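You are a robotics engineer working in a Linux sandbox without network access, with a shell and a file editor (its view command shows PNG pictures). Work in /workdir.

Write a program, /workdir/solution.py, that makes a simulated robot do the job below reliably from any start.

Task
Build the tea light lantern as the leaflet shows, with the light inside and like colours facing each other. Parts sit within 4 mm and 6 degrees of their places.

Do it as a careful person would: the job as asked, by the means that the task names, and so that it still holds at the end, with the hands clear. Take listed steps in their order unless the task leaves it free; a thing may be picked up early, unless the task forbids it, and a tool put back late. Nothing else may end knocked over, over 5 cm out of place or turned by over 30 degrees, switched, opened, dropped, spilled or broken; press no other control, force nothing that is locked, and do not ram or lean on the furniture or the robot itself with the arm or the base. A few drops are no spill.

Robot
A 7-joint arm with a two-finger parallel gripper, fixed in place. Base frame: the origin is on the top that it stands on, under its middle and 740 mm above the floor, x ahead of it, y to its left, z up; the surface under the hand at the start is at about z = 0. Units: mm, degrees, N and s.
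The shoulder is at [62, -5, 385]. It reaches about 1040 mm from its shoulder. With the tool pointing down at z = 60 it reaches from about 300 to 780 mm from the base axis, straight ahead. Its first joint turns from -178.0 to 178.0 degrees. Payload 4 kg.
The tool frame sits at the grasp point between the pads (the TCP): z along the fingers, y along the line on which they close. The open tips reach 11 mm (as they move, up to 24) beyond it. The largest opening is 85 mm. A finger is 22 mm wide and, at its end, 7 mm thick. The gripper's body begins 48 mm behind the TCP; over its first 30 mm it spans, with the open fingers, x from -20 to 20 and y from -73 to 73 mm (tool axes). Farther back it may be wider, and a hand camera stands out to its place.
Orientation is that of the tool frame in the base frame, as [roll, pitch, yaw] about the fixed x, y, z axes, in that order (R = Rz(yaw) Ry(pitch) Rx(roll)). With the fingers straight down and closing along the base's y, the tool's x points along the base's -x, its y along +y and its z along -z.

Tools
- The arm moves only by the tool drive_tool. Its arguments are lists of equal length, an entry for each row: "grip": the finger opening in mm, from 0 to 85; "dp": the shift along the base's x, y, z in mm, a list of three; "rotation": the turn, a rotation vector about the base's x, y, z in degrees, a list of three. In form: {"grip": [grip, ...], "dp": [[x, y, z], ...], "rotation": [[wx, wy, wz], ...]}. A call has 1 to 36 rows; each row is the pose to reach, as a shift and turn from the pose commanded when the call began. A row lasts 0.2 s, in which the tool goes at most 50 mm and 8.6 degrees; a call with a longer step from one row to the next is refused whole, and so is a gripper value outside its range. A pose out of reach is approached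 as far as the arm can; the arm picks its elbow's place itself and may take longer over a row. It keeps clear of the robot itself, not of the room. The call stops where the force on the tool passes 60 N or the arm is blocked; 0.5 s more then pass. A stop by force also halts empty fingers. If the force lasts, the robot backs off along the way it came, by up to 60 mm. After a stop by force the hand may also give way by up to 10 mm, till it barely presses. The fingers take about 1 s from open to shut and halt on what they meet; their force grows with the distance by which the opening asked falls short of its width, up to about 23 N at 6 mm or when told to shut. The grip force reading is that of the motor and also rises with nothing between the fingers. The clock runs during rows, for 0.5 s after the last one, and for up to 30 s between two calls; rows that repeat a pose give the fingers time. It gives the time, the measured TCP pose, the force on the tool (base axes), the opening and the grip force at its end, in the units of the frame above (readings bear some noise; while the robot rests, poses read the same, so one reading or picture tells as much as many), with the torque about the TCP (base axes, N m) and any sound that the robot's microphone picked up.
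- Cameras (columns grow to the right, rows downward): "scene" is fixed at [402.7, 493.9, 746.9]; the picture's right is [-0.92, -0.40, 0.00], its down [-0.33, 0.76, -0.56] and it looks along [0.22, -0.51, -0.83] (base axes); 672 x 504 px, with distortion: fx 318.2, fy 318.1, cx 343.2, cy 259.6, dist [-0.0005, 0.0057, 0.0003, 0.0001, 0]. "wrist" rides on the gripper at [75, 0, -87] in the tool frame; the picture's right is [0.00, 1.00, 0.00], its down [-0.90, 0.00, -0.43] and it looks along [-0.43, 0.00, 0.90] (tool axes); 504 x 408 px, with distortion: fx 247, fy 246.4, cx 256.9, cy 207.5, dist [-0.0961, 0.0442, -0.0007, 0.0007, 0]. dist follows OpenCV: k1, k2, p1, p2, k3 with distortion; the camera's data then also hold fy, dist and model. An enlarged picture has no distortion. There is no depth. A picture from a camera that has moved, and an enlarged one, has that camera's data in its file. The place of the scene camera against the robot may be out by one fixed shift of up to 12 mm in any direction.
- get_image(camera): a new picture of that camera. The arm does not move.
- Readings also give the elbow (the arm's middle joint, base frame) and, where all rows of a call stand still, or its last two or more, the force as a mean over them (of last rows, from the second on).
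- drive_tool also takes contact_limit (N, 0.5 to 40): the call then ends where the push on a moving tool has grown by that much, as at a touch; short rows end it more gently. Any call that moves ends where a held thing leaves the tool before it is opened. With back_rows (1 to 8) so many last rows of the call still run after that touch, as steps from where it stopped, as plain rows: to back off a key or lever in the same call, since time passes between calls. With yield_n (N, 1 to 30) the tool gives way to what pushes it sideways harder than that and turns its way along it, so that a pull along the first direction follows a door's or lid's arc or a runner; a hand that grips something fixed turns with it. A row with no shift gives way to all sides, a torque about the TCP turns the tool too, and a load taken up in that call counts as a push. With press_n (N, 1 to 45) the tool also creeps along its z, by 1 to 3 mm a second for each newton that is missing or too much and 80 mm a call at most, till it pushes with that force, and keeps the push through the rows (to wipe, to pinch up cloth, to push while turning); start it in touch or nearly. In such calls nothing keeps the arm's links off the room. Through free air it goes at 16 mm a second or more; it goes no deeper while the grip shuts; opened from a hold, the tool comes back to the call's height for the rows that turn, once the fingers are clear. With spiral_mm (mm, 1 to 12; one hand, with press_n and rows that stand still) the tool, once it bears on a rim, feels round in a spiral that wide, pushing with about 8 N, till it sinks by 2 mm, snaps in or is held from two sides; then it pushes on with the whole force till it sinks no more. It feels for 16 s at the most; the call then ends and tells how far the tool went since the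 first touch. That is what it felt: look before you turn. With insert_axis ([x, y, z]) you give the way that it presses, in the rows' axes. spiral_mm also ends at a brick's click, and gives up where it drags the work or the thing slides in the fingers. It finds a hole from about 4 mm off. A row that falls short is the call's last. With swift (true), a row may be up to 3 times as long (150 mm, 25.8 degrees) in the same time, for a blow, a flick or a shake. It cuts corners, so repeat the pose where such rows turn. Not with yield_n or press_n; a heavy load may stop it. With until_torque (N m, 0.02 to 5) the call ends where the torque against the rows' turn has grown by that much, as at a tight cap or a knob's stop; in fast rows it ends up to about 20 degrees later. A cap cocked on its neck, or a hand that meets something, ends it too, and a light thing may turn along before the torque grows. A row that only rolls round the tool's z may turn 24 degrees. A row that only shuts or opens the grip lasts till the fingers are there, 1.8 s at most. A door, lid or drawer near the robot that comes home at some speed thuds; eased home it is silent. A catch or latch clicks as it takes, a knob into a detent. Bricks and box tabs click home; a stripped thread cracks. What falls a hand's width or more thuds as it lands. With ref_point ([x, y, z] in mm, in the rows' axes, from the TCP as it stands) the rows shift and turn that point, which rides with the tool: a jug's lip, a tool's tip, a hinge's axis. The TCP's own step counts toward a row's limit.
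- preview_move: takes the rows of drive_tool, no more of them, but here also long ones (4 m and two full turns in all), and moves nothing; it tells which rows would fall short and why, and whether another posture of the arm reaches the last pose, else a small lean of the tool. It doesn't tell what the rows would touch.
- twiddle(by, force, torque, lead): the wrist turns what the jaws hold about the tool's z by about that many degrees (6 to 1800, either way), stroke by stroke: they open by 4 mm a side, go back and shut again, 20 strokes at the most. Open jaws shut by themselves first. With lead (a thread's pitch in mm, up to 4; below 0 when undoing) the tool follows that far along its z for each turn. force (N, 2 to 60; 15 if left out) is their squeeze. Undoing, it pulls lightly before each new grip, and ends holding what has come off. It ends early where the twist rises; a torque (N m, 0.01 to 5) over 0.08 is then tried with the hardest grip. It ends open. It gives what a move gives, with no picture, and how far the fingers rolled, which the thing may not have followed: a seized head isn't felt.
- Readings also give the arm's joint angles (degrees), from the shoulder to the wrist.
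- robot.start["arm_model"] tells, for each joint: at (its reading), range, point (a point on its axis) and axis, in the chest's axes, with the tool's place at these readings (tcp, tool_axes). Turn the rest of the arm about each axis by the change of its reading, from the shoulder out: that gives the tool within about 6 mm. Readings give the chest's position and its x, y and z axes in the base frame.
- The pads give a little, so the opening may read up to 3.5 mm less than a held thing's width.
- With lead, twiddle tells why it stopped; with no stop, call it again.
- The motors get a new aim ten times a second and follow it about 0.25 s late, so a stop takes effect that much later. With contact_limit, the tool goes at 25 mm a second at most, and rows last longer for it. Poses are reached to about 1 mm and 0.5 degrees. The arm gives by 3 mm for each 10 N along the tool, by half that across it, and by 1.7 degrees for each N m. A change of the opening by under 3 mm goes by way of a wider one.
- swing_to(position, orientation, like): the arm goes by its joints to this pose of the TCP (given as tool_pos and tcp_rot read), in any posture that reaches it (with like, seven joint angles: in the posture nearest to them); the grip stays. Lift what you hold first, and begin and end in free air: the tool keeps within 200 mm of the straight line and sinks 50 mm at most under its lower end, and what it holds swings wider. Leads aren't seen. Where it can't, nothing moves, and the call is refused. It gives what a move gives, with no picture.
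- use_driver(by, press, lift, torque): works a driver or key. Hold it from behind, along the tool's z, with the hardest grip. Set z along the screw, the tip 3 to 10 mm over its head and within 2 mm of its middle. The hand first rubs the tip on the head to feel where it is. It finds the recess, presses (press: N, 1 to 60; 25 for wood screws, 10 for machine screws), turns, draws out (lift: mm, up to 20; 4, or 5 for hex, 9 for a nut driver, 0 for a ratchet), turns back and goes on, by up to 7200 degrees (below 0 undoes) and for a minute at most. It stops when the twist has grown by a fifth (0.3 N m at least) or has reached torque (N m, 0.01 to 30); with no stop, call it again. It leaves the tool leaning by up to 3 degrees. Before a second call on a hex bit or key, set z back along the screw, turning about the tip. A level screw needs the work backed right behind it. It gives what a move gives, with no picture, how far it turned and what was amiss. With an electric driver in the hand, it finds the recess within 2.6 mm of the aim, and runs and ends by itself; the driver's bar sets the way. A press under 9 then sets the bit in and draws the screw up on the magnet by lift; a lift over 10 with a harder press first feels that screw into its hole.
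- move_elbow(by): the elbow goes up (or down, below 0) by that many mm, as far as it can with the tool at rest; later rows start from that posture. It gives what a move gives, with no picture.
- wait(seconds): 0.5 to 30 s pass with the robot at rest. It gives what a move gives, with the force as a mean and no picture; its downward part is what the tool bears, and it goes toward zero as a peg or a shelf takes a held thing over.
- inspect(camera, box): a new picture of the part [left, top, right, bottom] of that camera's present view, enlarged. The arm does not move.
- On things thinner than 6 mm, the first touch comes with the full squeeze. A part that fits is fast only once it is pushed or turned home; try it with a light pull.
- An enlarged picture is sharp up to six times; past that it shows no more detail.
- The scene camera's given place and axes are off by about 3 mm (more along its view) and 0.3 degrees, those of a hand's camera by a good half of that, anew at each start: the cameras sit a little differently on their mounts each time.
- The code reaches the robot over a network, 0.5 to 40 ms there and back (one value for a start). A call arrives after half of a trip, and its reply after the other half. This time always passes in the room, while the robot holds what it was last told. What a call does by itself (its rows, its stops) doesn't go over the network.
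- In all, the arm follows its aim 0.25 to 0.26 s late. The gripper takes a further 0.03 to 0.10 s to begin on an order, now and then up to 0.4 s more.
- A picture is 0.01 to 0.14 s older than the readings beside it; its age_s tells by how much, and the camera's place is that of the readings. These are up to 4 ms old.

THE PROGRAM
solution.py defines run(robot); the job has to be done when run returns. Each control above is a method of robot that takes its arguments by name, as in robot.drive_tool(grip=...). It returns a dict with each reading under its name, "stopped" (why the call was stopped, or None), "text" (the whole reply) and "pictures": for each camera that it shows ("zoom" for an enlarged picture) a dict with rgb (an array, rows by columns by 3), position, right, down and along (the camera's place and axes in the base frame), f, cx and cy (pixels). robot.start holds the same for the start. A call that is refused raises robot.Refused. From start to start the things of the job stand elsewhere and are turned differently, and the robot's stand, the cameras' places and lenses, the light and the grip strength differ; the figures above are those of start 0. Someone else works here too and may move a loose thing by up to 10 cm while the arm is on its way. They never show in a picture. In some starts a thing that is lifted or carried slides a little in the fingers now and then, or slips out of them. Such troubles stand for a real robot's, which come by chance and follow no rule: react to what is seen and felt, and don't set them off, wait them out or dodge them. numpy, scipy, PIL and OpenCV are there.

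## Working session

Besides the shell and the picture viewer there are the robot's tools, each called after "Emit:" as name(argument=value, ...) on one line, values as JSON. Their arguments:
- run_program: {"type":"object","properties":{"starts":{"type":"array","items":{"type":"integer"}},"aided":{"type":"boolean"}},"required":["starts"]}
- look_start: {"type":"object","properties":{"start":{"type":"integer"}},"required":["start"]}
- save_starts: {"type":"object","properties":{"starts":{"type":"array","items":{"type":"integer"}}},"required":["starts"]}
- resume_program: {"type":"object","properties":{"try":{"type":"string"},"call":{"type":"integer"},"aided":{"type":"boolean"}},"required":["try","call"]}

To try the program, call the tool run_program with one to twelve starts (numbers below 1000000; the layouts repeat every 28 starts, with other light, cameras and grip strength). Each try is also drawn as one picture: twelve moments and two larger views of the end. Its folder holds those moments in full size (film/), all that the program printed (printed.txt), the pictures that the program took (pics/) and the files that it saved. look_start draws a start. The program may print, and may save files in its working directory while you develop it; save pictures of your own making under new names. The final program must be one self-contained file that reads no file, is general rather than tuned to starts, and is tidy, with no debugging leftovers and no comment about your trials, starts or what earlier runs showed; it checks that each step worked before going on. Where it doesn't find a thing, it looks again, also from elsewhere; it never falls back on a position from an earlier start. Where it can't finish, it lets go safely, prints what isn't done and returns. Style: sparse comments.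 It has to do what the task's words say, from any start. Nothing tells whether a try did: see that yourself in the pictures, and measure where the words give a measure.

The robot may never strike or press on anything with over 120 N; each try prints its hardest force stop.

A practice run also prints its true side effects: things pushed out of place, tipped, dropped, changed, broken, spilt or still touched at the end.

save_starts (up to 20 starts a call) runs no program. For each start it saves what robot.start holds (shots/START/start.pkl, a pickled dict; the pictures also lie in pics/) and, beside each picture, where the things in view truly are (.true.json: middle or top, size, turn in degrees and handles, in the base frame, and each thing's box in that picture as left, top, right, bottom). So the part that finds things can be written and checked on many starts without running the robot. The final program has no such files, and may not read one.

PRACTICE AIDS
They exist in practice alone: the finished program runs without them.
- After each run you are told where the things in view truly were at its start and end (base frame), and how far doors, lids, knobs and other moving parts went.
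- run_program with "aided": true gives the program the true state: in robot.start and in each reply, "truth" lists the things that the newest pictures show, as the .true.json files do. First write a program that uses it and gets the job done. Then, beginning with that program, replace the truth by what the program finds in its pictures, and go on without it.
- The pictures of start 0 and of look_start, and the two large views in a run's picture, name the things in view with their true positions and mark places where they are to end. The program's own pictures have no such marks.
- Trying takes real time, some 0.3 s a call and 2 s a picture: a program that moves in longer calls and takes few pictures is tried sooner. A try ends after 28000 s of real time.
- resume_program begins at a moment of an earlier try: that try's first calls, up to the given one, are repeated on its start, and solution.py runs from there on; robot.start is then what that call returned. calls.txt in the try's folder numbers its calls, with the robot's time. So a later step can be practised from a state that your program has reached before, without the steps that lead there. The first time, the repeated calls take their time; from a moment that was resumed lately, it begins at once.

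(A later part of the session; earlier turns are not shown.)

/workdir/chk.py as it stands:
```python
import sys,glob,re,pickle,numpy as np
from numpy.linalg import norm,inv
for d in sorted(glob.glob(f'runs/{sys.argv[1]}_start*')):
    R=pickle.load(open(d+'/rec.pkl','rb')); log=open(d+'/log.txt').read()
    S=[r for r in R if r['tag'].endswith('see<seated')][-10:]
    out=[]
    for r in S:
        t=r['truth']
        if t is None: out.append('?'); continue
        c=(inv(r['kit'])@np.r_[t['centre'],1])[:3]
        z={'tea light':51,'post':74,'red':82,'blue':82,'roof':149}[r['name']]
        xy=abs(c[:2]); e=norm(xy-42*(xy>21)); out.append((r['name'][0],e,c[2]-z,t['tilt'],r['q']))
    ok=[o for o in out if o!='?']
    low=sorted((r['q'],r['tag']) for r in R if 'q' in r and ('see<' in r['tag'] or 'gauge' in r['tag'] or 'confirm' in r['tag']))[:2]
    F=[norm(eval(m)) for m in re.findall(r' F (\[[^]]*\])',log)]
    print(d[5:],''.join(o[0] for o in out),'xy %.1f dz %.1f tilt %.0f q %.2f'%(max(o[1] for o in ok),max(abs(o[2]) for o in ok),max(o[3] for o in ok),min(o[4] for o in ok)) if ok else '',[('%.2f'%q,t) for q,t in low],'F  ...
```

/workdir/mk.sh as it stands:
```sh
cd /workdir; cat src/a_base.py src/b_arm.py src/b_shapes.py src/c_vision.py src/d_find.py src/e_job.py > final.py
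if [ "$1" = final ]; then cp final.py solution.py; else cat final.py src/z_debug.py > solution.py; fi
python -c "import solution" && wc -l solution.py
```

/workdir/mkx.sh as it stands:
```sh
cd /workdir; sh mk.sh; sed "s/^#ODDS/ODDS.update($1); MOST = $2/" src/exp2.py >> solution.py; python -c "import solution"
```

View /workdir/runs/033_start266/leaf.png

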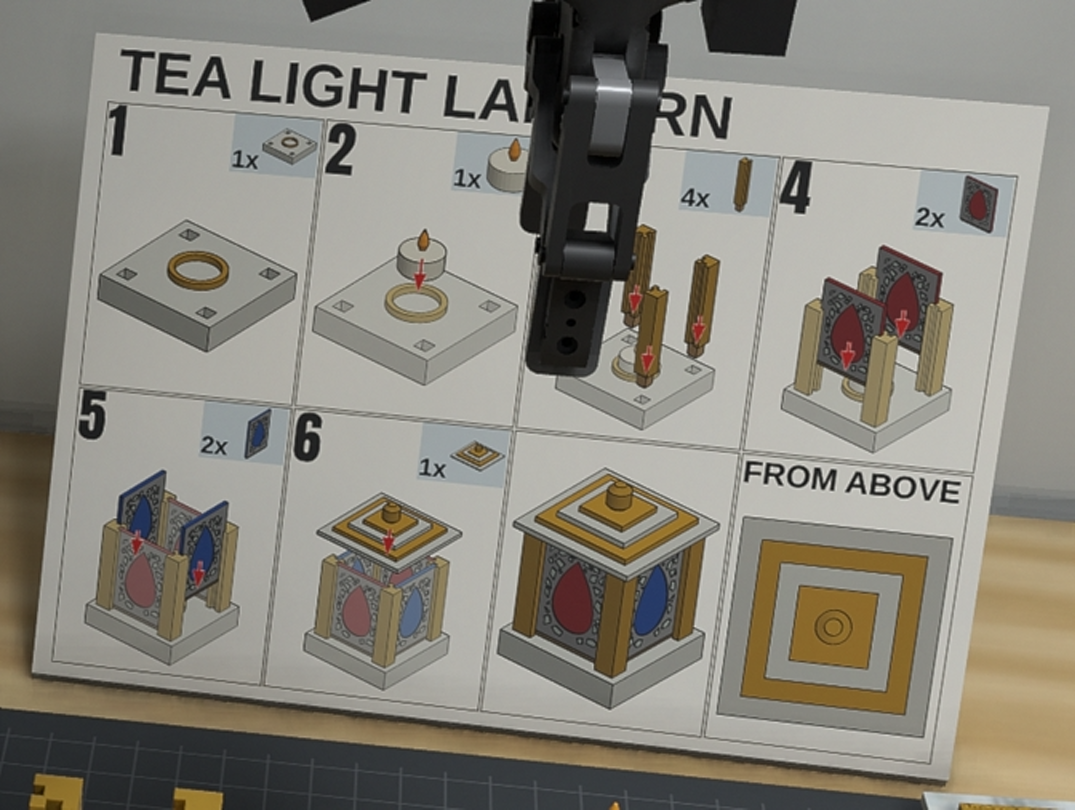

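Emit:
run_program(starts=[300,301,302,303,304,305,306,307,308,309,310,311], aided=true)

```text
start 300: the program ran to its end; ended at 590 s after 402 calls; force stops 0; side effects: none; picture: runs/034_start300/film.png
truly, at the start (base frame, mm): battery tea light middle [630.0, 6.0, 27.0], turned 161.0 degrees; grooved lantern post middle [625.0, 165.0, 70.0], turned 0.0 degrees; grooved lantern post middle [678.0, 165.0, 70.0], turned 0.0 degrees; grooved lantern post middle [731.0, 165.0, 70.0], turned 0.0 degrees; grooved lantern post middle [784.0, 165.0, 70.0], turned 0.0 degrees; red window panel middle [375.0, 170.0, 58.0], turned -90.0 degrees; blue window panel middle [325.0, 170.0, 58.0], turned -90.0 degrees; red window panel middle [275.0, 170.0, 58.0], turned -90.0 degrees; blue window panel middle [225.0, 170.0, 58.0], turned -90.0 degrees; stepped lantern roof middle [254.0, 45.0, 33.0], turned 173.0 degrees; marble lantern plinth middle [500.0, 135.0, 23.0], turned -180.0 degrees; black project board middle [500.0, 110.0, 15.0], turned -180.0 degrees; lantern leaflet middle [497.0, -154.0, 133.0], turned -179.0 degrees
truly, at the end (base frame, mm): grooved lantern post middle [458.0, 177.0, 74.0], turned -90.0 degrees; grooved lantern post middle [458.0, 93.0, 74.0], turned 0.0 degrees; grooved lantern post middle [543.0, 177.0, 74.0], turned 180.0 degrees; grooved lantern post middle [543.0, 93.0, 74.0], turned 90.0 degrees; red window panel middle [500.0, 177.0, 82.0], turned 180.0 degrees; blue window panel middle [459.0, 135.0, 82.0], turned -90.0 degrees; stepped lantern roof middle [502.0, 136.0, 149.0], turned 180.0 degrees; marble lantern plinth middle [501.0, 135.0, 23.0], turned -180.0 degrees; black project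 board middle [500.0, 110.0, 15.0], turned -180.0 degrees; lantern leaflet middle [497.0, -154.0, 133.0], turned -179.0 degrees
The lantern is built. FALSE: go carry/tea light put_back/ seated/ take/blue panel descend/

start 301: the program ran to its end; ended at 460 s after 341 calls; force stops 0; side effects: none; picture: runs/034_start301/film.png
truly, at the start (base frame, mm): battery tea light middle [417.0, 82.0, 27.0], turned -92.0 degrees; grooved lantern post middle [625.0, 215.0, 70.0], turned 0.0 degrees; grooved lantern post middle [678.0, 215.0, 70.0], turned 0.0 degrees; grooved lantern post middle [731.0, 215.0, 70.0], turned 0.0 degrees; grooved lantern post middle [784.0, 215.0, 70.0], turned 0.0 degrees; red window panel middle [375.0, 220.0, 58.0], turned -90.0 degrees; blue window panel middle [325.0, 220.0, 58.0], turned -90.0 degrees; red window panel middle [275.0, 220.0, 58.0], turned -90.0 degrees; blue window panel middle [225.0, 220.0, 58.0], turned -90.0 degrees; stepped lantern roof middle [268.0, 77.0, 33.0], turned -170.0 degrees; marble lantern plinth middle [500.0, 185.0, 23.0], turned -180.0 degrees; black project board middle [500.0, 160.0, 15.0], turned -180.0 degrees
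truly, at the end (base frame, mm): grooved lantern post middle [458.0, 226.0, 74.0], turned -90.0 degrees; grooved lantern post middle [542.0, 227.0, 74.0], turned 180.0 degrees; grooved lantern post middle [458.0, 142.0, 74.0], turned 1.0 degrees; grooved lantern post middle [542.0, 143.0, 74.0], turned 91.0 degrees; blue window panel middle [542.0, 184.0, 82.0], turned -90.0 degrees; red window panel middle [501.0, 226.0, 82.0], turned -180.0 degrees; blue window panel middle [458.0, 185.0, 82.0], turned -90.0 degrees; stepped lantern roof middle [500.0, 184.0, 149.0], turned 180.0 degrees; marble lantern plinth middle [500.0, 184.0, 23.0], turned -180.0 degrees; black project board middle [500.0, 160.0, 15.0], turned -180.0 degrees; lantern leaflet middle [572.0, -104.0, 133.0], turned -177.0 degrees
The lantern is built. FALSE: descend/

start 302: the program ran to its end; ended at 440 s after 323 calls; force stops 0; side effects: none; picture: runs/034_start302/film.png
truly, at the start (base frame, mm): battery tea light middle [657.0, 318.0, 23.0], turned -25.0 degrees; grooved lantern post middle [625.0, 215.0, 70.0], turned 0.0 degrees; grooved lantern post middle [678.0, 215.0, 70.0], turned 0.0 degrees; grooved lantern post middle [731.0, 215.0, 70.0], turned 0.0 degrees; grooved lantern post middle [784.0, 215.0, 70.0], turned 0.0 degrees; red window panel middle [375.0, 220.0, 58.0], turned -90.0 degrees; blue window panel middle [325.0, 220.0, 58.0], turned -90.0 degrees; red window panel middle [275.0, 220.0, 58.0], turned -90.0 degrees; blue window panel middle [225.0, 220.0, 58.0], turned -90.0 degrees; stepped lantern roof middle [234.0, 85.0, 33.0], turned -57.0 degrees; marble lantern plinth middle [500.0, 185.0, 23.0], turned -180.0 degrees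; black project board middle [500.0, 160.0, 15.0], turned -180.0 degrees; lantern leaflet middle [500.0, -110.0, 133.0], turned 180.0 degrees
truly, at the end (base frame, mm): grooved lantern post middle [458.0, 227.0, 74.0], turned -91.0 degrees; grooved lantern post middle [542.0, 226.0, 74.0], turned -180.0 degrees; grooved lantern post middle [457.0, 143.0, 74.0], turned 0.0 degrees; grooved lantern post middle [542.0, 142.0, 74.0], turned 90.0 degrees; blue window panel middle [542.0, 184.0, 82.0], turned -90.0 degrees; red window panel middle [499.0, 227.0, 82.0], turned 180.0 degrees; blue window panel middle [457.0, 185.0, 82.0], turned -90.0 degrees; stepped lantern roof middle [498.0, 184.0, 149.0], turned -90.0 degrees; marble lantern plinth middle [500.0, 185.0, 23.0], turned 180.0 degrees; black project board middle [500.0, 160.0, 15.0], turned 180.0 degrees; lantern leaflet middle [500.0, -110.0, 133.0], turned 180.0 degrees
The lantern is built. FALSE:

start 303: the program ran to its end; ended at 524 s after 403 calls; force stops 0; side effects: none; picture: runs/034_start303/film.png
truly, at the start (base frame, mm): battery tea light middle [345.0, 339.0, 27.0], turned 90.0 degrees; grooved lantern post middle [375.0, 235.0, 70.0], turned 180.0 degrees; grooved lantern post middle [322.0, 235.0, 70.0], turned 180.0 degrees; grooved lantern post middle [269.0, 235.0, 70.0], turned 180.0 degrees; grooved lantern post middle [216.0, 235.0, 70.0], turned 180.0 degrees; red window panel middle [625.0, 230.0, 58.0], turned 90.0 degrees; blue window panel middle [675.0, 230.0, 58.0], turned 90.0 degrees; red window panel middle [725.0, 230.0, 58.0], turned 90.0 degrees; blue window panel middle [775.0, 230.0, 58.0], turned 90.0 degrees; stepped lantern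 roof middle [736.0, 344.0, 33.0], turned -180.0 degrees; lantern leaflet middle [505.0, 555.0, 133.0], turned 1.0 degrees
truly, at the end (base frame, mm): grooved lantern post middle [543.0, 307.0, 74.0], turned -180.0 degrees; grooved lantern post middle [459.0, 307.0, 74.0], turned -90.0 degrees; red window panel middle [500.0, 307.0, 82.0], turned -1.0 degrees; stepped lantern roof middle [500.0, 264.0, 149.0], turned -180.0 degrees; marble lantern plinth middle [501.0, 265.0, 23.0], turned 0.0 degrees; black project board middle [500.0, 290.0, 15.0], turned 0.0 degrees; lantern leaflet middle [505.0, 555.0, 133.0], turned 1.0 degrees
The lantern is built. FALSE: descend/

start 304: the program ran to its end; ended at 519 s after 352 calls; force stops 0; side effects: none; picture: runs/034_start304/film.png
truly, at the start (base frame, mm): battery tea light middle [165.0, 286.0, 23.0], turned 5.0 degrees; grooved lantern post middle [375.0, 235.0, 70.0], turned 180.0 degrees; grooved lantern post middle [322.0, 235.0, 70.0], turned 180.0 degrees; grooved lantern post middle [269.0, 235.0, 70.0], turned 180.0 degrees; grooved lantern post middle [216.0, 235.0, 70.0], turned 180.0 degrees; red window panel middle [625.0, 230.0, 58.0], turned 90.0 degrees; blue window panel middle [675.0, 230.0, 58.0], turned 90.0 degrees; red window panel middle [725.0, 230.0, 58.0], turned 90.0 degrees; blue window panel middle [775.0, 230.0, 58.0], turned 90.0 degrees; stepped lantern roof middle [693.0, 346.0, 33.0], turned -92.0 degrees; marble lantern plinth middle [500.0, 265.0, 23.0], turned 0.0 degrees; black project board middle [500.0, 290.0, 15.0], turned 0.0 degrees
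truly, at the end (base frame, mm): grooved lantern post middle [542.0, 222.0, 74.0], turned 90.0 degrees; grooved lantern post middle [458.0, 222.0, 74.0], turned 0.0 degrees; red window panel middle [500.0, 223.0, 82.0], turned 0.0 degrees; stepped lantern roof middle [499.0, 264.0, 149.0], turned -90.0 degrees; marble lantern plinth middle [500.0, 264.0, 23.0], turned 0.0 degrees; black project board middle [500.0, 290.0, 15.0], turned 0.0 degrees; lantern leaflet middle [487.0, 556.0, 133.0], turned 1.0 degrees
The lantern is built. FALSE:

start 305: the program ran to its end; ended at 474 s after 373 calls; force stops 0; side effects: none; picture: runs/034_start305/film.png
truly, at the start (base frame, mm): battery tea light middle [787.0, 102.0, 27.0], turned -111.0 degrees; grooved lantern post middle [675.0, 215.0, 70.0], turned 0.0 degrees; grooved lantern post middle [728.0, 215.0, 70.0], turned 0.0 degrees; grooved lantern post middle [781.0, 215.0, 70.0], turned 0.0 degrees; grooved lantern post middle [834.0, 215.0, 70.0], turned 0.0 degrees; red window panel middle [425.0, 220.0, 58.0], turned -90.0 degrees; blue window panel middle [375.0, 220.0, 58.0], turned -90.0 degrees; red window panel middle [325.0, 220.0, 58.0], turned -90.0 degrees; blue window panel middle [275.0, 220.0, 58.0], turned -90.0 degrees; stepped lantern roof middle [389.0, 87.0, 33.0], turned 121.0 degrees; lantern leaflet middle [552.0, -103.0, 133.0], turned 179.0 degrees; black project board middle [550.0, 160.0, 15.0], turned -180.0 degrees; marble lantern plinth middle [550.0, 185.0, 23.0], turned -180.0 degrees
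truly, at the end (base frame, mm): grooved lantern post middle [509.0, 227.0, 74.0], turned -90.0 degrees; grooved lantern post middle [593.0, 226.0, 74.0], turned 180.0 degrees; grooved lantern post middle [508.0, 142.0, 74.0], turned -1.0 degrees; red window panel middle [550.0, 227.0, 82.0], turned 180.0 degrees; stepped lantern roof middle [550.0, 185.0, 149.0], turned 90.0 degrees; marble lantern plinth middle [550.0, 184.0, 23.0], turned 180.0 degrees; black project board middle [550.0, 160.0, 15.0], turned -180.0 degrees; lantern leaflet middle [552.0, -103.0, 133.0], turned 179.0 degrees
The lantern is built. FALSE: take/blue panel

start 306: the program ran to its end; ended at 543 s after 430 calls; force stops 0; side effects: none; picture: runs/034_start306/film.png
truly, at the start (base frame, mm): battery tea light middle [394.0, 166.0, 27.0], turned 73.0 degrees; grooved lantern post middle [375.0, 235.0, 70.0], turned 180.0 degrees; grooved lantern post middle [322.0, 235.0, 70.0], turned 180.0 degrees; grooved lantern post middle [269.0, 235.0, 70.0], turned 180.0 degrees; grooved lantern post middle [216.0, 235.0, 70.0], turned 180.0 degrees; red window panel middle [625.0, 230.0, 58.0], turned 90.0 degrees; blue window panel middle [675.0, 230.0, 58.0], turned 90.0 degrees; red window panel middle [725.0, 230.0, 58.0], turned 90.0 degrees; blue window panel middle [775.0, 230.0, 58.0], turned 90.0 degrees; stepped lantern roof middle [699.0, 340.0, 33.0], turned -90.0 degrees; lantern leaflet middle [504.0, 556.0, 133.0], turned 0.0 degrees; marble lantern plinth middle [500.0, 265.0, 23.0], turned 0.0 degrees; black project board middle [500.0, 290.0, 15.0], turned 0.0 degrees
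truly, at the end (base frame, mm): grooved lantern post middle [542.0, 223.0, 74.0], turned 90.0 degrees; grooved lantern post middle [459.0, 223.0, 74.0], turned 0.0 degrees; red window panel middle [500.0, 223.0, 82.0], turned 0.0 degrees; stepped lantern roof middle [501.0, 266.0, 149.0], turned -90.0 degrees; marble lantern plinth middle [501.0, 265.0, 23.0], turned 0.0 degrees; black project board middle [500.0, 290.0, 15.0], turned 0.0 degrees; lantern leaflet middle [504.0, 556.0, 133.0], turned 0.0 degrees
The lantern is built. FALSE:

start 307: the program ran to its end; ended at 469 s after 329 calls; force stops 0; side effects: none; picture: runs/034_start307/film.png
truly, at the start (base frame, mm): battery tea light middle [762.0, 147.0, 27.0], turned -24.0 degrees; grooved lantern post middle [675.0, 215.0, 70.0], turned 0.0 degrees; grooved lantern post middle [728.0, 215.0, 70.0], turned 0.0 degrees; grooved lantern post middle [781.0, 215.0, 70.0], turned 0.0 degrees; grooved lantern post middle [834.0, 215.0, 70.0], turned 0.0 degrees; red window panel middle [425.0, 220.0, 58.0], turned -90.0 degrees; blue window panel middle [375.0, 220.0, 58.0], turned -90.0 degrees; red window panel middle [325.0, 220.0, 58.0], turned -90.0 degrees; blue window panel middle [275.0, 220.0, 58.0], turned -90.0 degrees; stepped lantern roof middle [365.0, 85.0, 33.0], turned -180.0 degrees; lantern leaflet middle [565.0, -103.0, 133.0], turned -179.0 degrees; marble lantern plinth middle [550.0, 185.0, 23.0], turned -180.0 degrees; black project board middle [550.0, 160.0, 15.0], turned -180.0 degrees
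truly, at the end (base frame, mm): grooved lantern post middle [508.0, 227.0, 74.0], turned -90.0 degrees; grooved lantern post middle [592.0, 227.0, 74.0], turned -180.0 degrees; grooved lantern post middle [508.0, 143.0, 74.0], turned 0.0 degrees; grooved lantern post middle [592.0, 142.0, 74.0], turned 90.0 degrees; red window panel middle [549.0, 227.0, 82.0], turned -180.0 degrees; blue window panel middle [507.0, 185.0, 82.0], turned -90.0 degrees; stepped lantern roof middle [551.0, 185.0, 149.0], turned 180.0 degrees; marble lantern plinth middle [550.0, 185.0, 23.0], turned 180.0 degrees; black project board middle [550.0, 160.0, 15.0], turned 180.0 degrees; lantern leaflet middle [565.0, -103.0, 133.0], turned -179.0 degrees
The lantern is built. FALSE: go carry/tea light put_back/

start 308: the program ran to its end; ended at 435 s after 318 calls; force stops 0; side effects: none; picture: runs/034_start308/film.png
truly, at the start (base frame, mm): battery tea light middle [124.0, 325.0, 19.0], turned -51.0 degrees; grooved lantern post middle [375.0, 235.0, 70.0], turned 180.0 degrees; grooved lantern post middle [322.0, 235.0, 70.0], turned 180.0 degrees; grooved lantern post middle [269.0, 235.0, 70.0], turned 180.0 degrees; grooved lantern post middle [216.0, 235.0, 70.0], turned 180.0 degrees; red window panel middle [625.0, 230.0, 58.0], turned 90.0 degrees; blue window panel middle [675.0, 230.0, 58.0], turned 90.0 degrees; red window panel middle [725.0, 230.0, 58.0], turned 90.0 degrees; blue window panel middle [775.0, 230.0, 58.0], turned 90.0 degrees; stepped lantern roof middle [755.0, 369.0, 33.0], turned -56.0 degrees; marble lantern plinth middle [500.0, 265.0, 23.0], turned 0.0 degrees; lantern leaflet middle [504.0, 565.0, 133.0],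 turned 1.0 degrees; black project board middle [500.0, 290.0, 15.0], turned 0.0 degrees
truly, at the end (base frame, mm): grooved lantern post middle [543.0, 223.0, 74.0], turned 90.0 degrees; grooved lantern post middle [459.0, 223.0, 74.0], turned 0.0 degrees; red window panel middle [500.0, 223.0, 82.0], turned 0.0 degrees; stepped lantern roof middle [502.0, 264.0, 149.0], turned -90.0 degrees; marble lantern plinth middle [501.0, 265.0, 23.0], turned 0.0 degrees; black project board middle [500.0, 290.0, 15.0], turned 0.0 degrees; lantern leaflet middle [504.0, 565.0, 133.0], turned 1.0 degrees
The lantern is built. FALSE:

start 309: the program ran to its end; ended at 430 s after 323 calls; force stops 0; side effects: none; picture: runs/034_start309/film.png
truly, at the start (base frame, mm): battery tea light middle [764.0, 170.0, 27.0], turned -100.0 degrees; grooved lantern post middle [675.0, 215.0, 70.0], turned 0.0 degrees; grooved lantern post middle [728.0, 215.0, 70.0], turned 0.0 degrees; grooved lantern post middle [781.0, 215.0, 70.0], turned 0.0 degrees; grooved lantern post middle [834.0, 215.0, 70.0], turned 0.0 degrees; red window panel middle [425.0, 220.0, 58.0], turned -90.0 degrees; blue window panel middle [375.0, 220.0, 58.0], turned -90.0 degrees; red window panel middle [325.0, 220.0, 58.0], turned -90.0 degrees; blue window panel middle [275.0, 220.0, 58.0], turned -90.0 degrees; stepped lantern roof middle [365.0, 85.0, 33.0], turned -180.0 degrees; marble lantern plinth middle [550.0, 185.0, 23.0], turned -180.0 degrees; black project board middle [550.0, 160.0, 15.0], turned -180.0 degrees
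truly, at the end (base frame, mm): grooved lantern post middle [509.0, 227.0, 74.0], turned -90.0 degrees; grooved lantern post middle [593.0, 227.0, 74.0], turned 179.0 degrees; grooved lantern post middle [509.0, 143.0, 74.0], turned 0.0 degrees; grooved lantern post middle [592.0, 143.0, 74.0], turned 90.0 degrees; red window panel middle [551.0, 227.0, 82.0], turned -180.0 degrees; blue window panel middle [509.0, 185.0, 82.0], turned -90.0 degrees; stepped lantern roof middle [551.0, 185.0, 149.0], turned 180.0 degrees; marble lantern plinth middle [550.0, 185.0, 23.0], turned 180.0 degrees; black project board middle [550.0, 160.0, 15.0], turned 180.0 degrees; lantern leaflet middle [625.0, -112.0, 133.0], turned 178.0 degrees
The lantern is built. FALSE:

start 310: the program ran to its end; ended at 436 s after 356 calls; force stops 0; side effects: none; picture: runs/034_start310/film.png
truly, at the start (base frame, mm): battery tea light middle [551.0, 286.0, 27.0], turned 102.0 degrees; grooved lantern post middle [625.0, 215.0, 70.0], turned 0.0 degrees; grooved lantern post middle [678.0, 215.0, 70.0], turned 0.0 degrees; grooved lantern post middle [731.0, 215.0, 70.0], turned 0.0 degrees; grooved lantern post middle [784.0, 215.0, 70.0], turned 0.0 degrees; red window panel middle [375.0, 220.0, 58.0], turned -90.0 degrees; blue window panel middle [325.0, 220.0, 58.0], turned -90.0 degrees; red window panel middle [275.0, 220.0, 58.0], turned -90.0 degrees; blue window panel middle [225.0, 220.0, 58.0], turned -90.0 degrees; stepped lantern roof middle [252.0, 68.0, 33.0], turned -168.0 degrees
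truly, at the end (base frame, mm): grooved lantern post middle [459.0, 227.0, 74.0], turned -90.0 degrees; grooved lantern post middle [542.0, 227.0, 74.0], turned 180.0 degrees; grooved lantern post middle [543.0, 143.0, 74.0], turned 90.0 degrees; red window panel middle [500.0, 227.0, 82.0], turned 180.0 degrees; blue window panel middle [542.0, 184.0, 82.0], turned -90.0 degrees; stepped lantern roof middle [500.0, 185.0, 149.0], turned -180.0 degrees; marble lantern plinth middle [501.0, 185.0, 23.0], turned -180.0 degrees; black project board middle [500.0, 160.0, 15.0], turned -180.0 degrees; lantern leaflet middle [500.0, -110.0, 133.0], turned 180.0 degrees
The lantern is built. FALSE:

start 311: the program ran to its end; ended at 439 s after 323 calls; force stops 0; side effects: none; picture: runs/034_start311/film.png
truly, at the start (base frame, mm): battery tea light middle [737.0, 265.0, 27.0], turned -170.0 degrees; grooved lantern post middle [625.0, 215.0, 70.0], turned 0.0 degrees; grooved lantern post middle [678.0, 215.0, 70.0], turned 0.0 degrees; grooved lantern post middle [731.0, 215.0, 70.0], turned 0.0 degrees; grooved lantern post middle [784.0, 215.0, 70.0], turned 0.0 degrees; red window panel middle [375.0, 220.0, 58.0], turned -90.0 degrees; blue window panel middle [325.0, 220.0, 58.0], turned -90.0 degrees; red window panel middle [275.0, 220.0, 58.0], turned -90.0 degrees; blue window panel middle [225.0, 220.0, 58.0], turned -90.0 degrees; stepped lantern roof middle [321.0, 98.0, 33.0], turned -171.0 degrees; marble lantern plinth middle [500.0, 185.0, 23.0], turned -180.0 degrees; black project board middle [500.0, 160.0, 15.0], turned -180.0 degrees
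truly, at the end (base frame, mm): grooved lantern post middle [458.0, 227.0, 74.0], turned -90.0 degrees; grooved lantern post middle [543.0, 227.0, 74.0], turned -180.0 degrees; grooved lantern post middle [458.0, 143.0, 74.0], turned 0.0 degrees; grooved lantern post middle [543.0, 143.0, 74.0], turned 90.0 degrees; red window panel middle [500.0, 227.0, 82.0], turned 180.0 degrees; blue window panel middle [458.0, 184.0, 82.0], turned -90.0 degrees; stepped lantern roof middle [500.0, 184.0, 149.0], turned 180.0 degrees; marble lantern plinth middle [500.0, 185.0, 23.0], turned 180.0 degrees; black project board middle [500.0, 160.0, 15.0], turned 180.0 degrees; lantern leaflet middle [525.0, -112.0, 133.0], turned 179.0 degrees
The lantern is built. FALSE: seated/
```

```bash
cd /workdir; python chk.py 034 | cut -c1-175; grep -B14 -A4 "FALSE seated" runs/034_start311/log.txt | cut -c1-215; for s in 300 301 303; do grep -B4 "FALSE descend" runs/034_start$s/log.txt | grep -v '^    ' | cut -c1-200; done
```

```text
034_start300 tpppprbrbr xy 2.6 dz 0.3 tilt 0 q 0.86 [('0.13', 'roof see<approach'), ('0.24', 'roof see<descend')] F 4 hops 11 heard 0
034_start301 tpppprbrbr xy 1.3 dz 0.1 tilt 0 q 0.59 [('0.21', 'tea light see<descend'), ('0.22', 'tea light see<approach')] F 6 hops 10 heard 0
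034_start302 tpppprbrbr xy 2.0 dz 0.3 tilt 0 q 0.83 [('0.74', 'post see<descend'), ('0.76', 'post see<descend')] F 6 hops 10 heard 0
034_start303 tpppprbrbr xy 2.3 dz 0.1 tilt 0 q 0.63 [('0.34', 'roof see<approach'), ('0.34', 'roof see<descend')] F 14 hops 10 heard 0
034_start304 tpppprbrbr xy 1.2 dz 0.1 tilt 0 q 0.49 [('0.18', 'tea light see<approach'), ('0.49', 'blue see<seated')] F 9 hops 10 heard 0
034_start305 tpppprbrbr xy 1.1 dz 0.0 tilt 0 q 0.87 [('0.80', 'post see<descend'), ('0.80', 'post gauge<carry')] F 6 hops 11 heard 0
034_start306 tpppprbrbr xy 0.9 dz 0.0 tilt 0 q 0.75 [('0.61', 'post gauge<lower'), ('0.65', 'tea light gauge<lower')] F 12 hops 10 heard 0
034_start307 tpppprbrbr xy 1.4 dz 0.3 tilt 0 q 0.85 [('0.77', 'post see<descend'), ('0.80', 'post gauge<take')] F 5 hops 9 heard 0
034_start308 tpppprbrbr xy 1.8 dz 0.1 tilt 0 q 0.65 [('0.65', 'red see<seated'), ('0.68', 'post gauge<carry')] F 6 hops 10 heard 0
034_start309 tpppprbrbr xy 0.9 dz 0.1 tilt 0 q 0.88 [('0.57', 'tea light gauge<lower'), ('0.58', 'tea light gauge<lower')] F 5 hops 10 heard 0
034_start310 tpppprbrbr xy 1.5 dz 0.2 tilt 0 q 0.88 [('0.69', 'tea light gauge<lower'), ('0.80', 'post see<descend')] F 6 hops 10 heard 0
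034_start311 tpppprbrbr xy 1.3 dz 0.0 tilt 0 q 0.83 [('0.43', 'tea light gauge<take'), ('0.46', 'tea light gauge<take')] F 5 hops 11 heard 0
    76.9 travel [500.25 174.45  94.21] err [1.35 0.55 1.39] F [0.7, -0.1, -0.8] g 38.0  [  6  58  17 107 -78  62 -18] el [417  30 608]  
  @8 76.9 tea light gauge<carry q 0.95 [501.24 183.63  85.57] K [ 1. -1. 86.] yaw 135.1 tilt 4.9 moved [-0.34 -1.99 -0.8 ] ERR [ 0.24  0.63 -0.43] -35.0 0
# lower 76.9 call 46
    79.4 follow [499.29 176.64  70.35] err [0.31 0.86 0.45] F [1.2, 1.5, -0.9] g 38.0 5 [  9  59  18 107 -79  57 -19] el [414  48 603]  
    80.3 follow [499.95 176.52  70.88] err [ 0.35 -0.02 -0.08] F [-0.4, 0.6, -0.3] g 38.0 5 [  9  59  18 107 -79  57 -19] el [414  48 602]  
    81.2 follow [500.15 177.01  71.42] err [1.15 0.09 0.58] F [-1.4, -0.2, -1.2] g 38.0 5 [  9  59  18 107 -78  57 -19] el [420  52 602]  
    82.1 follow [499.76 177.13  71.23] err [ 0.84 -0.03  0.67] F [-0.6, 0.6, -1.0] g 38.0 5 [  9  59  18 107 -79  57 -19] el [420  52 602]  
    84.2 follow [499.76 177.13  64.2 ] err [0.24 0.47 0.  ] F [-0.2, 0.1, 0.6] g 38.0 4 [  9  60  17 107 -79  56 -18] el [420  49 594] STOP stopped in row 8: the force on the tool changed by as much a 
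  @9 84.2 tea light gauge<lower q 0.87 [499.66 184.72  54.73] K [-1. -0. 55.] yaw 135.1 tilt 7.9 moved [ 0.07 -0.63  1.25] ERR [-0.34 -1.28  0.73] -34.0 10
    86.1 grip [499.76 177.13  64.2 ] err [0.24 0.37 0.  ] F [0.16, 0.1, -0.04] g 54.1  [  9  60  17 107 -79  56 -18] el [420  49 594]  
    87.4 follow [500.12 177.13 144.2 ] err [-1.32 -2.33  1.1 ] F [-0.8, -0.1, -0.2] g 54.1  [ 10  49  20 109 -72  59 -28] el [374  48 661]  
# seated tea light 87.4 call 54
  @10 87.4 plinth see_plinth<seated q 0.97 [500.28 185.86  22.98] K [ 0.  1. 23.] yaw -0.0 tilt 0.0 moved [0.03 0.81 0.02] ERR [ 0.28  0.86 -0.02] -180.0 0
  @11 87.4 tea light see<seated q 0.85 [500.19 186.73  53.35] K [-0.  2. 53.] yaw 135.0 tilt 9.5 moved [-0.08  0.87  2.37] ERR [ 0.19  0.73 -0.65] -34.0 10
# FALSE seated/
# PLAN 19 std [ 0.  0. 29.] lean 9>0 goal [ 0.  1. 51.] [-0.  0.  1.] entry 6
    98.9 travel [499.97 188.46 148.7 ] err [-0.07  0.14 -0.  ] F [0.5, 0.2, -0.5] g 60.8  [31 44  4 95  8 46 56] el [311 149 689]  
  @13 98.9 tea light see<approach q 0.97 [500.6  185.78  53.64] K [ 0.  1. 54.] yaw 135.0 tilt 9.9 moved [ 0.41 -0.95  0.29] ERR [ 0.6  -0.22 -0.36] -34.0 10
# descend tea light 98.9 call 58
  @116 547.9 roof see<descend q 0.24 [246.08  45.06  34.73] K [-253.  -90.   34.] yaw 87.7 tilt 2.1 moved [-8.09  0.33  1.  ] ERR [-105.92   -1.94    1.73] 175.0 0
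# FALSE descend/
  @5 54.0 tea light see<descend q 0.21 [419.81  82.88  27.83] K [ -80. -102.   28.] yaw 0.0 tilt 7.3 moved [ 3.15  1.22 -0.12] ERR [-78.19 -12.12   0.83] -98.0 0
# FALSE descend/
  @133 477.2 roof see<descend q 0.34 [731.79 344.47  34.6 ] K [-232.  -79.   35.] yaw 0.0 tilt 0.2 moved [-4.18 -1.06  0.85] ERR [ 62.79 -14.53   1.6 ] -175.0 0
# FALSE descend/
```

```bash
cd /workdir; cp -r src src_v4; sh mkx.sh "roof=1,tea=1,edge=1" 9
```

```text
1686 solution.py
```

Emit:
run_program(starts=[320,321,322,323,324,326], aided=true)

```text
start 320: the program ran to its end; ended at 1408 s after 712 calls; force stops 0; side effects: none; picture: runs/035_start320/film.png
truly, at the start (base frame, mm): battery tea light middle [769.0, 187.0, 27.0], turned 29.0 degrees; grooved lantern post middle [675.0, 115.0, 70.0], turned 0.0 degrees; grooved lantern post middle [728.0, 115.0, 70.0], turned 0.0 degrees; grooved lantern post middle [781.0, 115.0, 70.0], turned 0.0 degrees; grooved lantern post middle [834.0, 115.0, 70.0], turned 0.0 degrees; red window panel middle [425.0, 120.0, 58.0], turned -90.0 degrees; blue window panel middle [375.0, 120.0, 58.0], turned -90.0 degrees; red window panel middle [325.0, 120.0, 58.0], turned -90.0 degrees; blue window panel middle [275.0, 120.0, 58.0], turned -90.0 degrees; stepped lantern roof middle [355.0, 4.0, 33.0], turned 171.0 degrees; marble lantern plinth middle [550.0, 85.0, 23.0], turned -180.0 degrees; black project board middle [550.0, 60.0, 15.0], turned -180.0 degrees; lantern leaflet middle [559.0, -206.0, 133.0], turned -179.0 degrees
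truly, at the end (base frame, mm): battery tea light middle [551.0, 84.0, 51.0], turned 158.0 degrees; grooved lantern post middle [509.0, 127.0, 74.0], turned -90.0 degrees; grooved lantern post middle [593.0, 126.0, 74.0], turned 179.0 degrees; grooved lantern post middle [508.0, 42.0, 74.0], turned 0.0 degrees; grooved lantern post middle [592.0, 42.0, 74.0], turned 90.0 degrees; red window panel middle [550.0, 42.0, 82.0], turned 180.0 degrees; blue window panel middle [593.0, 85.0, 82.0], turned -90.0 degrees; red window panel middle [551.0, 127.0, 82.0], turned 180.0 degrees; blue window panel middle [508.0, 85.0, 82.0], turned -90.0 degrees; stepped lantern roof middle [589.0, -96.0, 24.0], turned 177.0 degrees; marble lantern plinth middle [551.0, 85.0, 23.0], turned 180.0 degrees; black project board middle [550.0, 60.0, 15.0], turned 180.0 degrees; lantern leaflet middle [558.0, -210.0, 133.0], turned -180.0 degrees
!!! dropped tea light at [-45.  66.   0.] 59.9 !!! dropped roof at [-60. -72.   0.] 813.7 Stopped: the roof was not found. Not in place: roof. FALSE: put_back/ seated/ seated/ seated/ seated/ put_back/ seated/

start 321: the program ran to its end; ended at 1028 s after 629 calls; force stops 0; side effects: none; picture: runs/035_start321/film.png
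truly, at the start (base frame, mm): battery tea light middle [540.0, 130.0, 27.0], turned 112.0 degrees; grooved lantern post middle [625.0, 265.0, 70.0], turned 0.0 degrees; grooved lantern post middle [678.0, 265.0, 70.0], turned 0.0 degrees; grooved lantern post middle [731.0, 265.0, 70.0], turned 0.0 degrees; grooved lantern post middle [784.0, 265.0, 70.0], turned 0.0 degrees; red window panel middle [375.0, 270.0, 58.0], turned -90.0 degrees; blue window panel middle [325.0, 270.0, 58.0], turned -90.0 degrees; red window panel middle [275.0, 270.0, 58.0], turned -90.0 degrees; blue window panel middle [225.0, 270.0, 58.0], turned -90.0 degrees; stepped lantern roof middle [336.0, 109.0, 33.0], turned 0.0 degrees; marble lantern plinth middle [500.0, 235.0, 23.0], turned -180.0 degrees; black project board middle [500.0, 210.0, 15.0], turned -180.0 degrees; lantern leaflet middle [500.0, -60.0, 133.0], turned 180.0 degrees
truly, at the end (base frame, mm): grooved lantern post middle [459.0, 277.0, 74.0], turned -89.0 degrees; grooved lantern post middle [542.0, 277.0, 74.0], turned -180.0 degrees; grooved lantern post middle [459.0, 193.0, 74.0], turned 0.0 degrees; red window panel middle [500.0, 277.0, 82.0], turned 180.0 degrees; blue window panel middle [459.0, 234.0, 82.0], turned -90.0 degrees; stepped lantern roof middle [501.0, 235.0, 149.0], turned -90.0 degrees; marble lantern plinth middle [501.0, 235.0, 23.0], turned -180.0 degrees; black project board middle [500.0, 210.0, 15.0], turned -180.0 degrees; lantern leaflet middle [500.0, -60.0, 133.0], turned -180.0 degrees
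!!! dropped tea light at [-65.  49.   0.] 62.1 !!! dropped roof at [-40. -55.   0.] 784.6 The lantern is built. FALSE: put_back/ seated/ seated/ take/tea light seated/ take/post go carry/post put_back/ seated/ put_back/ seated/ carry/roof put_back/ seated/ descend/

start 322: the program ran to its end; ended at 951 s after 557 calls; force stops 0; side effects: none; picture: runs/035_start322/film.png
truly, at the start (base frame, mm): battery tea light middle [547.0, 359.0, 27.0], turned 19.0 degrees; grooved lantern post middle [375.0, 235.0, 70.0], turned 180.0 degrees; grooved lantern post middle [322.0, 235.0, 70.0], turned 180.0 degrees; grooved lantern post middle [269.0, 235.0, 70.0], turned 180.0 degrees; grooved lantern post middle [216.0, 235.0, 70.0], turned 180.0 degrees; red window panel middle [625.0, 230.0, 58.0], turned 90.0 degrees; blue window panel middle [675.0, 230.0, 58.0], turned 90.0 degrees; red window panel middle [725.0, 230.0, 58.0], turned 90.0 degrees; blue window panel middle [775.0, 230.0, 58.0], turned 90.0 degrees; stepped lantern roof middle [747.0, 363.0, 33.0], turned -87.0 degrees; lantern leaflet middle [498.0, 550.0, 133.0], turned -2.0 degrees
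truly, at the end (base frame, mm): battery tea light middle [500.0, 265.0, 51.0], turned 158.0 degrees; grooved lantern post middle [542.0, 307.0, 74.0], turned 180.0 degrees; grooved lantern post middle [458.0, 307.0, 74.0], turned -90.0 degrees; grooved lantern post middle [541.0, 222.0, 74.0], turned 90.0 degrees; grooved lantern post middle [458.0, 223.0, 74.0], turned 0.0 degrees; red window panel middle [500.0, 307.0, 82.0], turned 0.0 degrees; blue window panel middle [542.0, 265.0, 82.0], turned 89.0 degrees; red window panel middle [499.0, 222.0, 82.0], turned 0.0 degrees; blue window panel middle [458.0, 264.0, 82.0], turned 90.0 degrees; stepped lantern roof middle [515.0, 408.0, 33.0], turned 87.0 degrees; marble lantern plinth middle [500.0, 265.0, 23.0], turned 0.0 degrees; black project board middle [500.0, 290.0, 15.0], turned 0.0 degrees; lantern leaflet middle [498.0, 550.0, 133.0], turned -2.0 degrees
!!! dropped tea light at [-4. 62.  0.] 83.4 !!! dropped roof at [-19. -60.   0.] 626.0 Stopped: the roof was not found. Not in place: roof. FALSE: put_back/ seated/ seated/ take/post put_back/

start 323: the program ran to its end; ended at 917 s after 549 calls; force stops 0; side effects: none; picture: runs/035_start323/film.png
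truly, at the start (base frame, mm): battery tea light middle [500.0, 56.0, 27.0], turned 136.0 degrees; grooved lantern post middle [575.0, 215.0, 70.0], turned 0.0 degrees; grooved lantern post middle [628.0, 215.0, 70.0], turned 0.0 degrees; grooved lantern post middle [681.0, 215.0, 70.0], turned 0.0 degrees; grooved lantern post middle [734.0, 215.0, 70.0], turned 0.0 degrees; red window panel middle [325.0, 220.0, 58.0], turned -90.0 degrees; blue window panel middle [275.0, 220.0, 58.0], turned -90.0 degrees; red window panel middle [225.0, 220.0, 58.0], turned -90.0 degrees; blue window panel middle [175.0, 220.0, 58.0], turned -90.0 degrees; stepped lantern roof middle [220.0, 77.0, 33.0], turned 93.0 degrees; marble lantern plinth middle [450.0, 185.0, 23.0], turned -180.0 degrees; black project board middle [450.0, 160.0, 15.0], turned -180.0 degrees
truly, at the end (base frame, mm): battery tea light middle [451.0, 184.0, 51.0], turned 84.0 degrees; grooved lantern post middle [408.0, 226.0, 74.0], turned -90.0 degrees; grooved lantern post middle [492.0, 142.0, 74.0], turned 90.0 degrees; grooved lantern post middle [492.0, 226.0, 74.0], turned 180.0 degrees; grooved lantern post middle [408.0, 142.0, 74.0], turned 0.0 degrees; red window panel middle [450.0, 142.0, 82.0], turned 179.0 degrees; blue window panel middle [492.0, 184.0, 82.0], turned -90.0 degrees; red window panel middle [449.0, 226.0, 82.0], turned -180.0 degrees; blue window panel middle [408.0, 184.0, 82.0], turned -90.0 degrees; stepped lantern roof middle [365.0, 38.0, 31.0], turned -98.0 degrees; marble lantern plinth middle [450.0, 184.0, 23.0], turned -180.0 degrees; black project board middle [450.0, 160.0, 15.0], turned -180.0 degrees; lantern leaflet middle [459.0, -113.0, 133.0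], turned 179.0 degrees
!!! dropped tea light at [-63.  25.   0.] 63.6 !!! dropped roof at [-60. -73.   0.] 567.6 Stopped: the roof was not found. Not in place: roof. FALSE: put_back/ seated/ seated/ put_back/

start 324: the program ran to its end; ended at 1494 s after 668 calls; force stops 0; side effects: none; picture: runs/035_start324/film.png
truly, at the start (base frame, mm): battery tea light middle [734.0, 106.0, 27.0], turned -14.0 degrees; grooved lantern post middle [675.0, 165.0, 70.0], turned 0.0 degrees; grooved lantern post middle [728.0, 165.0, 70.0], turned 0.0 degrees; grooved lantern post middle [781.0, 165.0, 70.0], turned 0.0 degrees; grooved lantern post middle [834.0, 165.0, 70.0], turned 0.0 degrees; red window panel middle [425.0, 170.0, 58.0], turned -90.0 degrees; blue window panel middle [375.0, 170.0, 58.0], turned -90.0 degrees; red window panel middle [325.0, 170.0, 58.0], turned -90.0 degrees; blue window panel middle [275.0, 170.0, 58.0], turned -90.0 degrees; stepped lantern roof middle [334.0, 35.0, 33.0], turned 128.0 degrees; lantern leaflet middle [553.0, -163.0, 133.0], turned -179.0 degrees; marble lantern plinth middle [550.0, 135.0, 23.0], turned -180.0 degrees; black project board middle [550.0, 110.0, 15.0], turned -180.0 degrees
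truly, at the end (base frame, mm): battery tea light middle [550.0, 135.0, 51.0], turned 41.0 degrees; grooved lantern post middle [508.0, 177.0, 74.0], turned -90.0 degrees; grooved lantern post middle [592.0, 176.0, 74.0], turned 180.0 degrees; grooved lantern post middle [508.0, 92.0, 74.0], turned 0.0 degrees; grooved lantern post middle [592.0, 93.0, 74.0], turned 90.0 degrees; red window panel middle [550.0, 92.0, 82.0], turned -180.0 degrees; blue window panel middle [592.0, 135.0, 82.0], turned -90.0 degrees; red window panel middle [550.0, 177.0, 82.0], turned 180.0 degrees; blue window panel middle [509.0, 135.0, 82.0], turned -90.0 degrees; stepped lantern roof middle [274.0, -89.0, 24.0], turned 101.0 degrees; marble lantern plinth middle [550.0, 135.0, 23.0], turned -180.0 degrees; black project board middle [550.0, 110.0, 15.0], turned -180.0 degrees; lantern leaflet middle [554.0, -171.0, 133.0], turned -177.0 degrees
!!! dropped tea light at [62. 60.  0.] 79.4 !!! dropped roof at [-71. -73.   0.] 706.1 Stopped: the roof was not found. Not in place: roof. FALSE: put_back/ seated/ seated/ put_back/ seated/

start 326: the program ran to its end; ended at 1363 s after 715 calls; force stops 0; side effects: none; picture: runs/035_start326/film.png
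truly, at the start (base frame, mm): battery tea light middle [658.0, 366.0, 23.0], turned -34.0 degrees; grooved lantern post middle [675.0, 265.0, 70.0], turned 0.0 degrees; grooved lantern post middle [728.0, 265.0, 70.0], turned 0.0 degrees; grooved lantern post middle [781.0, 265.0, 70.0], turned 0.0 degrees; grooved lantern post middle [834.0, 265.0, 70.0], turned 0.0 degrees; red window panel middle [425.0, 270.0, 58.0], turned -90.0 degrees; blue window panel middle [375.0, 270.0, 58.0], turned -90.0 degrees; red window panel middle [325.0, 270.0, 58.0], turned -90.0 degrees; blue window panel middle [275.0, 270.0, 58.0], turned -90.0 degrees; stepped lantern roof middle [365.0, 135.0, 33.0], turned -180.0 degrees; lantern leaflet middle [587.0, -63.0, 133.0], turned 180.0 degrees
truly, at the end (base frame, mm): battery tea light middle [551.0, 236.0, 51.0], turned -6.0 degrees; grooved lantern post middle [509.0, 277.0, 74.0], turned -89.0 degrees; grooved lantern post middle [593.0, 277.0, 74.0], turned -180.0 degrees; grooved lantern post middle [509.0, 193.0, 74.0], turned -1.0 degrees; grooved lantern post middle [593.0, 192.0, 74.0], turned 90.0 degrees; red window panel middle [551.0, 192.0, 82.0], turned 180.0 degrees; blue window panel middle [593.0, 234.0, 82.0], turned -90.0 degrees; red window panel middle [550.0, 277.0, 82.0], turned 180.0 degrees; blue window panel middle [509.0, 234.0, 82.0], turned -90.0 degrees; stepped lantern roof middle [527.0, 90.0, 30.0], turned -176.0 degrees; marble lantern plinth middle [551.0, 235.0, 23.0], turned 180.0 degrees; lantern leaflet middle [587.0, -64.0, 133.0], turned 180.0 degrees; black project board middle [550.0, 210.0, 15.0], turned 180.0 degrees
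!!! dropped tea light at [-15. -61.   0.] 112.7 !!! dropped roof at [-12. -64.   0.] 666.8 Stopped: the roof was not found. Not in place: roof. FALSE: descend/ put_back/ seated/ seated/ seated/ put_back/ seated/
```

```bash
cd /workdir; sh mk.sh; for s in 320 322 323 324 326; do echo == $s; awk '/dropped roof/{f=1} f' runs/035_start$s/log.txt | grep -E 'PLAN|shove|FALSE|roof variant|search|Stopped' | sed 's/moved \[[^]]*\]//; s/ \[[^]]*\] K / K /' | cut -c1-125 | awk '{a[NR]=$0} END{for(i=1;i<=NR;i++) if(i<=12) print a[i]; print NR}'; done; python - <<'E'
import cv2,numpy as np
ims=[cv2.imread(f'runs/035_start{s}/film.png')[600:,640:] for s in (320,322,323,324,326,321)]
cv2.imwrite('v/a.png',cv2.resize(np.vstack([np.hstack(ims[:3]),np.hstack(ims[3:])]),None,fx=.75,fy=.75))
E
```

```text
1686 solution.py
== 320
# FALSE put_back/
# search roof 816.4 call 482
  @151 830.0 roof variant q 0.19 K [ -58. -138.   32.] yaw 97.5 tilt 147.5  ERR [ 8.7  30.59  8.67] 164.0 152
  @153 843.7 roof variant q 0.62 K [ -67. -168.   24.] yaw -108.2 tilt 152.8  ERR [-0.25  0.17  0.25] 164.0 152
  @154 860.1 roof variant q 0.61 K [ -67. -168.   25.] yaw -106.2 tilt 152.5  ERR [0.03 0.1  1.52] 164.0 152
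  @155 860.1 roof variant q 0.62 K [ -67. -168.   25.] yaw -106.2 tilt 152.5  ERR [0.04 0.15 1.43] 164.0 152
# FALSE seated/
# shove roof 860.1 call 503
# search roof 903.4 call 508
  @156 917.4 roof variant q 0.68 K [  15. -168.   25.] yaw -89.4 tilt 152.8  ERR [0.07 0.25 0.98] -179.0 153
  @157 931.8 roof variant q 0.70 K [  15. -168.   25.] yaw -89.8 tilt 152.6  ERR [0.17 0.26 0.96] -179.0 153
  @158 931.8 roof variant q 0.70 K [  15. -168.   25.] yaw -89.9 tilt 152.6  ERR [0.17 0.26 0.96] -179.0 153
42
== 322
# FALSE put_back/
# search roof 628.6 call 416
  @129 640.3 roof variant q 0.23 K [ -16. -121.   36.] yaw -84.8 tilt 146.6  ERR [  1.17 -22.49   2.83] 87.0 165
  @131 655.5 roof variant q 0.48 K [ -15. -146.   37.] yaw 119.7 tilt 175.3  ERR [0.33 3.42 4.12] 87.0 165
  @136 683.0 roof variant q 0.49 K [ -15. -147.   36.] yaw -138.7 tilt 174.4  ERR [0.34 3.48 2.94] 87.0 165
  @138 683.0 roof variant q 0.41 K [  0.   0. 143.] yaw 89.3 tilt 6.1  ERR [ -14.97 -143.2   109.87] 87.0 165
  @142 709.3 roof variant q 0.29 K [-447.  448.   32.] yaw -151.8 tilt 163.1  ERR [ 431.57 -591.86   -0.94] 87.0 165
  @147 738.1 roof variant q 0.35 K [-578.  442.   38.] yaw 20.2 tilt 172.0  ERR [ 561.86 -585.87    5.1 ] 87.0 165
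  @152 775.0 roof variant q 0.23 K [366. -11.  27.] yaw -170.0 tilt 175.8  ERR [-381.03 -131.4    -6.1 ] 87.0 165
  @157 800.3 roof variant q 0.23 K [-258. -196.   29.] yaw 51.3 tilt 174.1  ERR [243.97  52.48  -3.77] 87.0 165
  @162 824.7 roof variant q 0.18 K [-23. 379.  27.] yaw 103.1 tilt 176.7  ERR [   7.47 -522.25   -6.09] 87.0 165
  @167 852.9 roof variant q 0.46 K [ -15. -146.   36.] yaw -111.1 tilt 173.1  ERR [0.2  2.92 2.59] 87.0 165
19
== 323
# FALSE put_back/
# search roof 570.2 call 394
  @120 582.0 roof variant q 0.77 K [ -85. -147.   31.] yaw -8.5 tilt 145.3  ERR [-0.38 -0.24  0.76] -98.0 145
  @121 590.8 roof variant q 0.40 K [ -95. -152.   45.] yaw -22.1 tilt 159.0  ERR [-10.02  -4.75  14.  ] -98.0 145
  @123 605.3 roof variant q 0.76 K [ -85. -147.   30.] yaw -11.3 tilt 145.8  ERR [-0.55 -0.26 -0.78] -98.0 145
  @124 621.7 roof variant q 0.92 K [ -85. -147.   31.] yaw -8.9 tilt 145.4  ERR [-0.62 -0.13  0.72] -98.0 145
  @125 621.7 roof variant q 0.56 K [ -85. -147.   30.] yaw -6.3 tilt 147.4  ERR [-0.69  0.17 -0.79] -98.0 145
  @129 642.8 roof variant q 0.75 K [ -86. -147.   30.] yaw -9.6 tilt 145.8  ERR [-1.02 -0.57 -0.48] -98.0 145
  @130 655.3 roof variant q 0.93 K [ -85. -147.   32.] yaw -9.0 tilt 145.4  ERR [-0.49 -0.25  1.12] -98.0 145
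  @131 655.3 roof variant q 0.54 K [ -85. -147.   30.] yaw -6.6 tilt 147.4  ERR [-0.59  0.1  -0.47] -98.0 145
  @135 680.5 roof variant q 0.31 K [-367.   75.   26.] yaw -84.7 tilt 155.8  ERR [-282.73  221.89   -5.1 ] -98.0 145
  @140 706.5 roof variant q 0.30 K [-387.   75.   25.] yaw -94.4 tilt 156.1  ERR [-302.98  221.67   -5.36] -98.0 145
25
== 324
# FALSE put_back/
# search roof 708.8 call 404
  @131 719.6 roof variant q 0.23 K [ -93. -146.   31.] yaw 86.4 tilt 157.7  ERR [-8.54 21.92  4.57] 134.0 150
  @133 734.7 roof variant q 0.74 K [ -85. -168.   27.] yaw -47.1 tilt 150.1  ERR [-0.34  0.62  0.62] 134.0 150
  @134 750.8 roof variant q 0.89 K [ -85. -168.   28.] yaw -46.8 tilt 149.8  ERR [-0.44  0.35  1.13] 134.0 150
  @135 750.8 roof variant q 0.89 K [ -85. -168.   28.] yaw -46.7 tilt 149.8  ERR [-0.45  0.37  1.08] 134.0 150
# FALSE seated/
# shove roof 750.8 call 424
# search roof 775.2 call 429
  @136 788.8 roof variant q 0.89 K [-159. -168.   27.] yaw -46.6 tilt 150.4  ERR [-0.02  0.12  0.31] 133.0 150
  @137 788.8 roof variant q 0.88 K [-159. -168.   27.] yaw -46.7 tilt 150.4  ERR [-0.02  0.12  0.3 ] 133.0 150
# shove roof 788.8 call 437
57
== 326
# FALSE put_back/
# search roof 669.4 call 424
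  @135 681.3 roof variant q 0.31 K [ -20. -137.   34.] yaw 107.4 tilt 145.2  ERR [-1.7  18.4   1.56] -180.0 163
  @137 696.0 roof variant q 0.59 K [ -18. -157.   33.] yaw 124.0 tilt 168.2  ERR [ 0.31 -2.37  0.65] -180.0 163
  @142 719.8 roof variant q 0.62 K [ -18. -155.   34.] yaw 108.8 tilt 163.5  ERR [ 0.2  -0.17  0.86] -180.0 163
  @143 735.6 roof variant q 0.77 K [ -18. -156.   34.] yaw 11.5 tilt 165.0  ERR [-0.06 -0.88  1.57] -180.0 163
  @144 735.6 roof variant q 0.77 K [ -18. -156.   34.] yaw 102.0 tilt 164.9  ERR [-0.08 -0.87  1.57] -180.0 163
# FALSE seated/
# PLAN 1481 w10 [-64.  13.  14.] lean 75>62 goal [  0. 190.  43.] [ 0.5 -0.   0.9] entry 0
# shove roof 735.6 call 457
# search roof 759.3 call 462
  @146 774.2 roof variant q 0.44 K [  62. -131.   42.] yaw 87.8 tilt 130.9  ERR [ 1.27 11.63 12.68] 178.0 138
43
```

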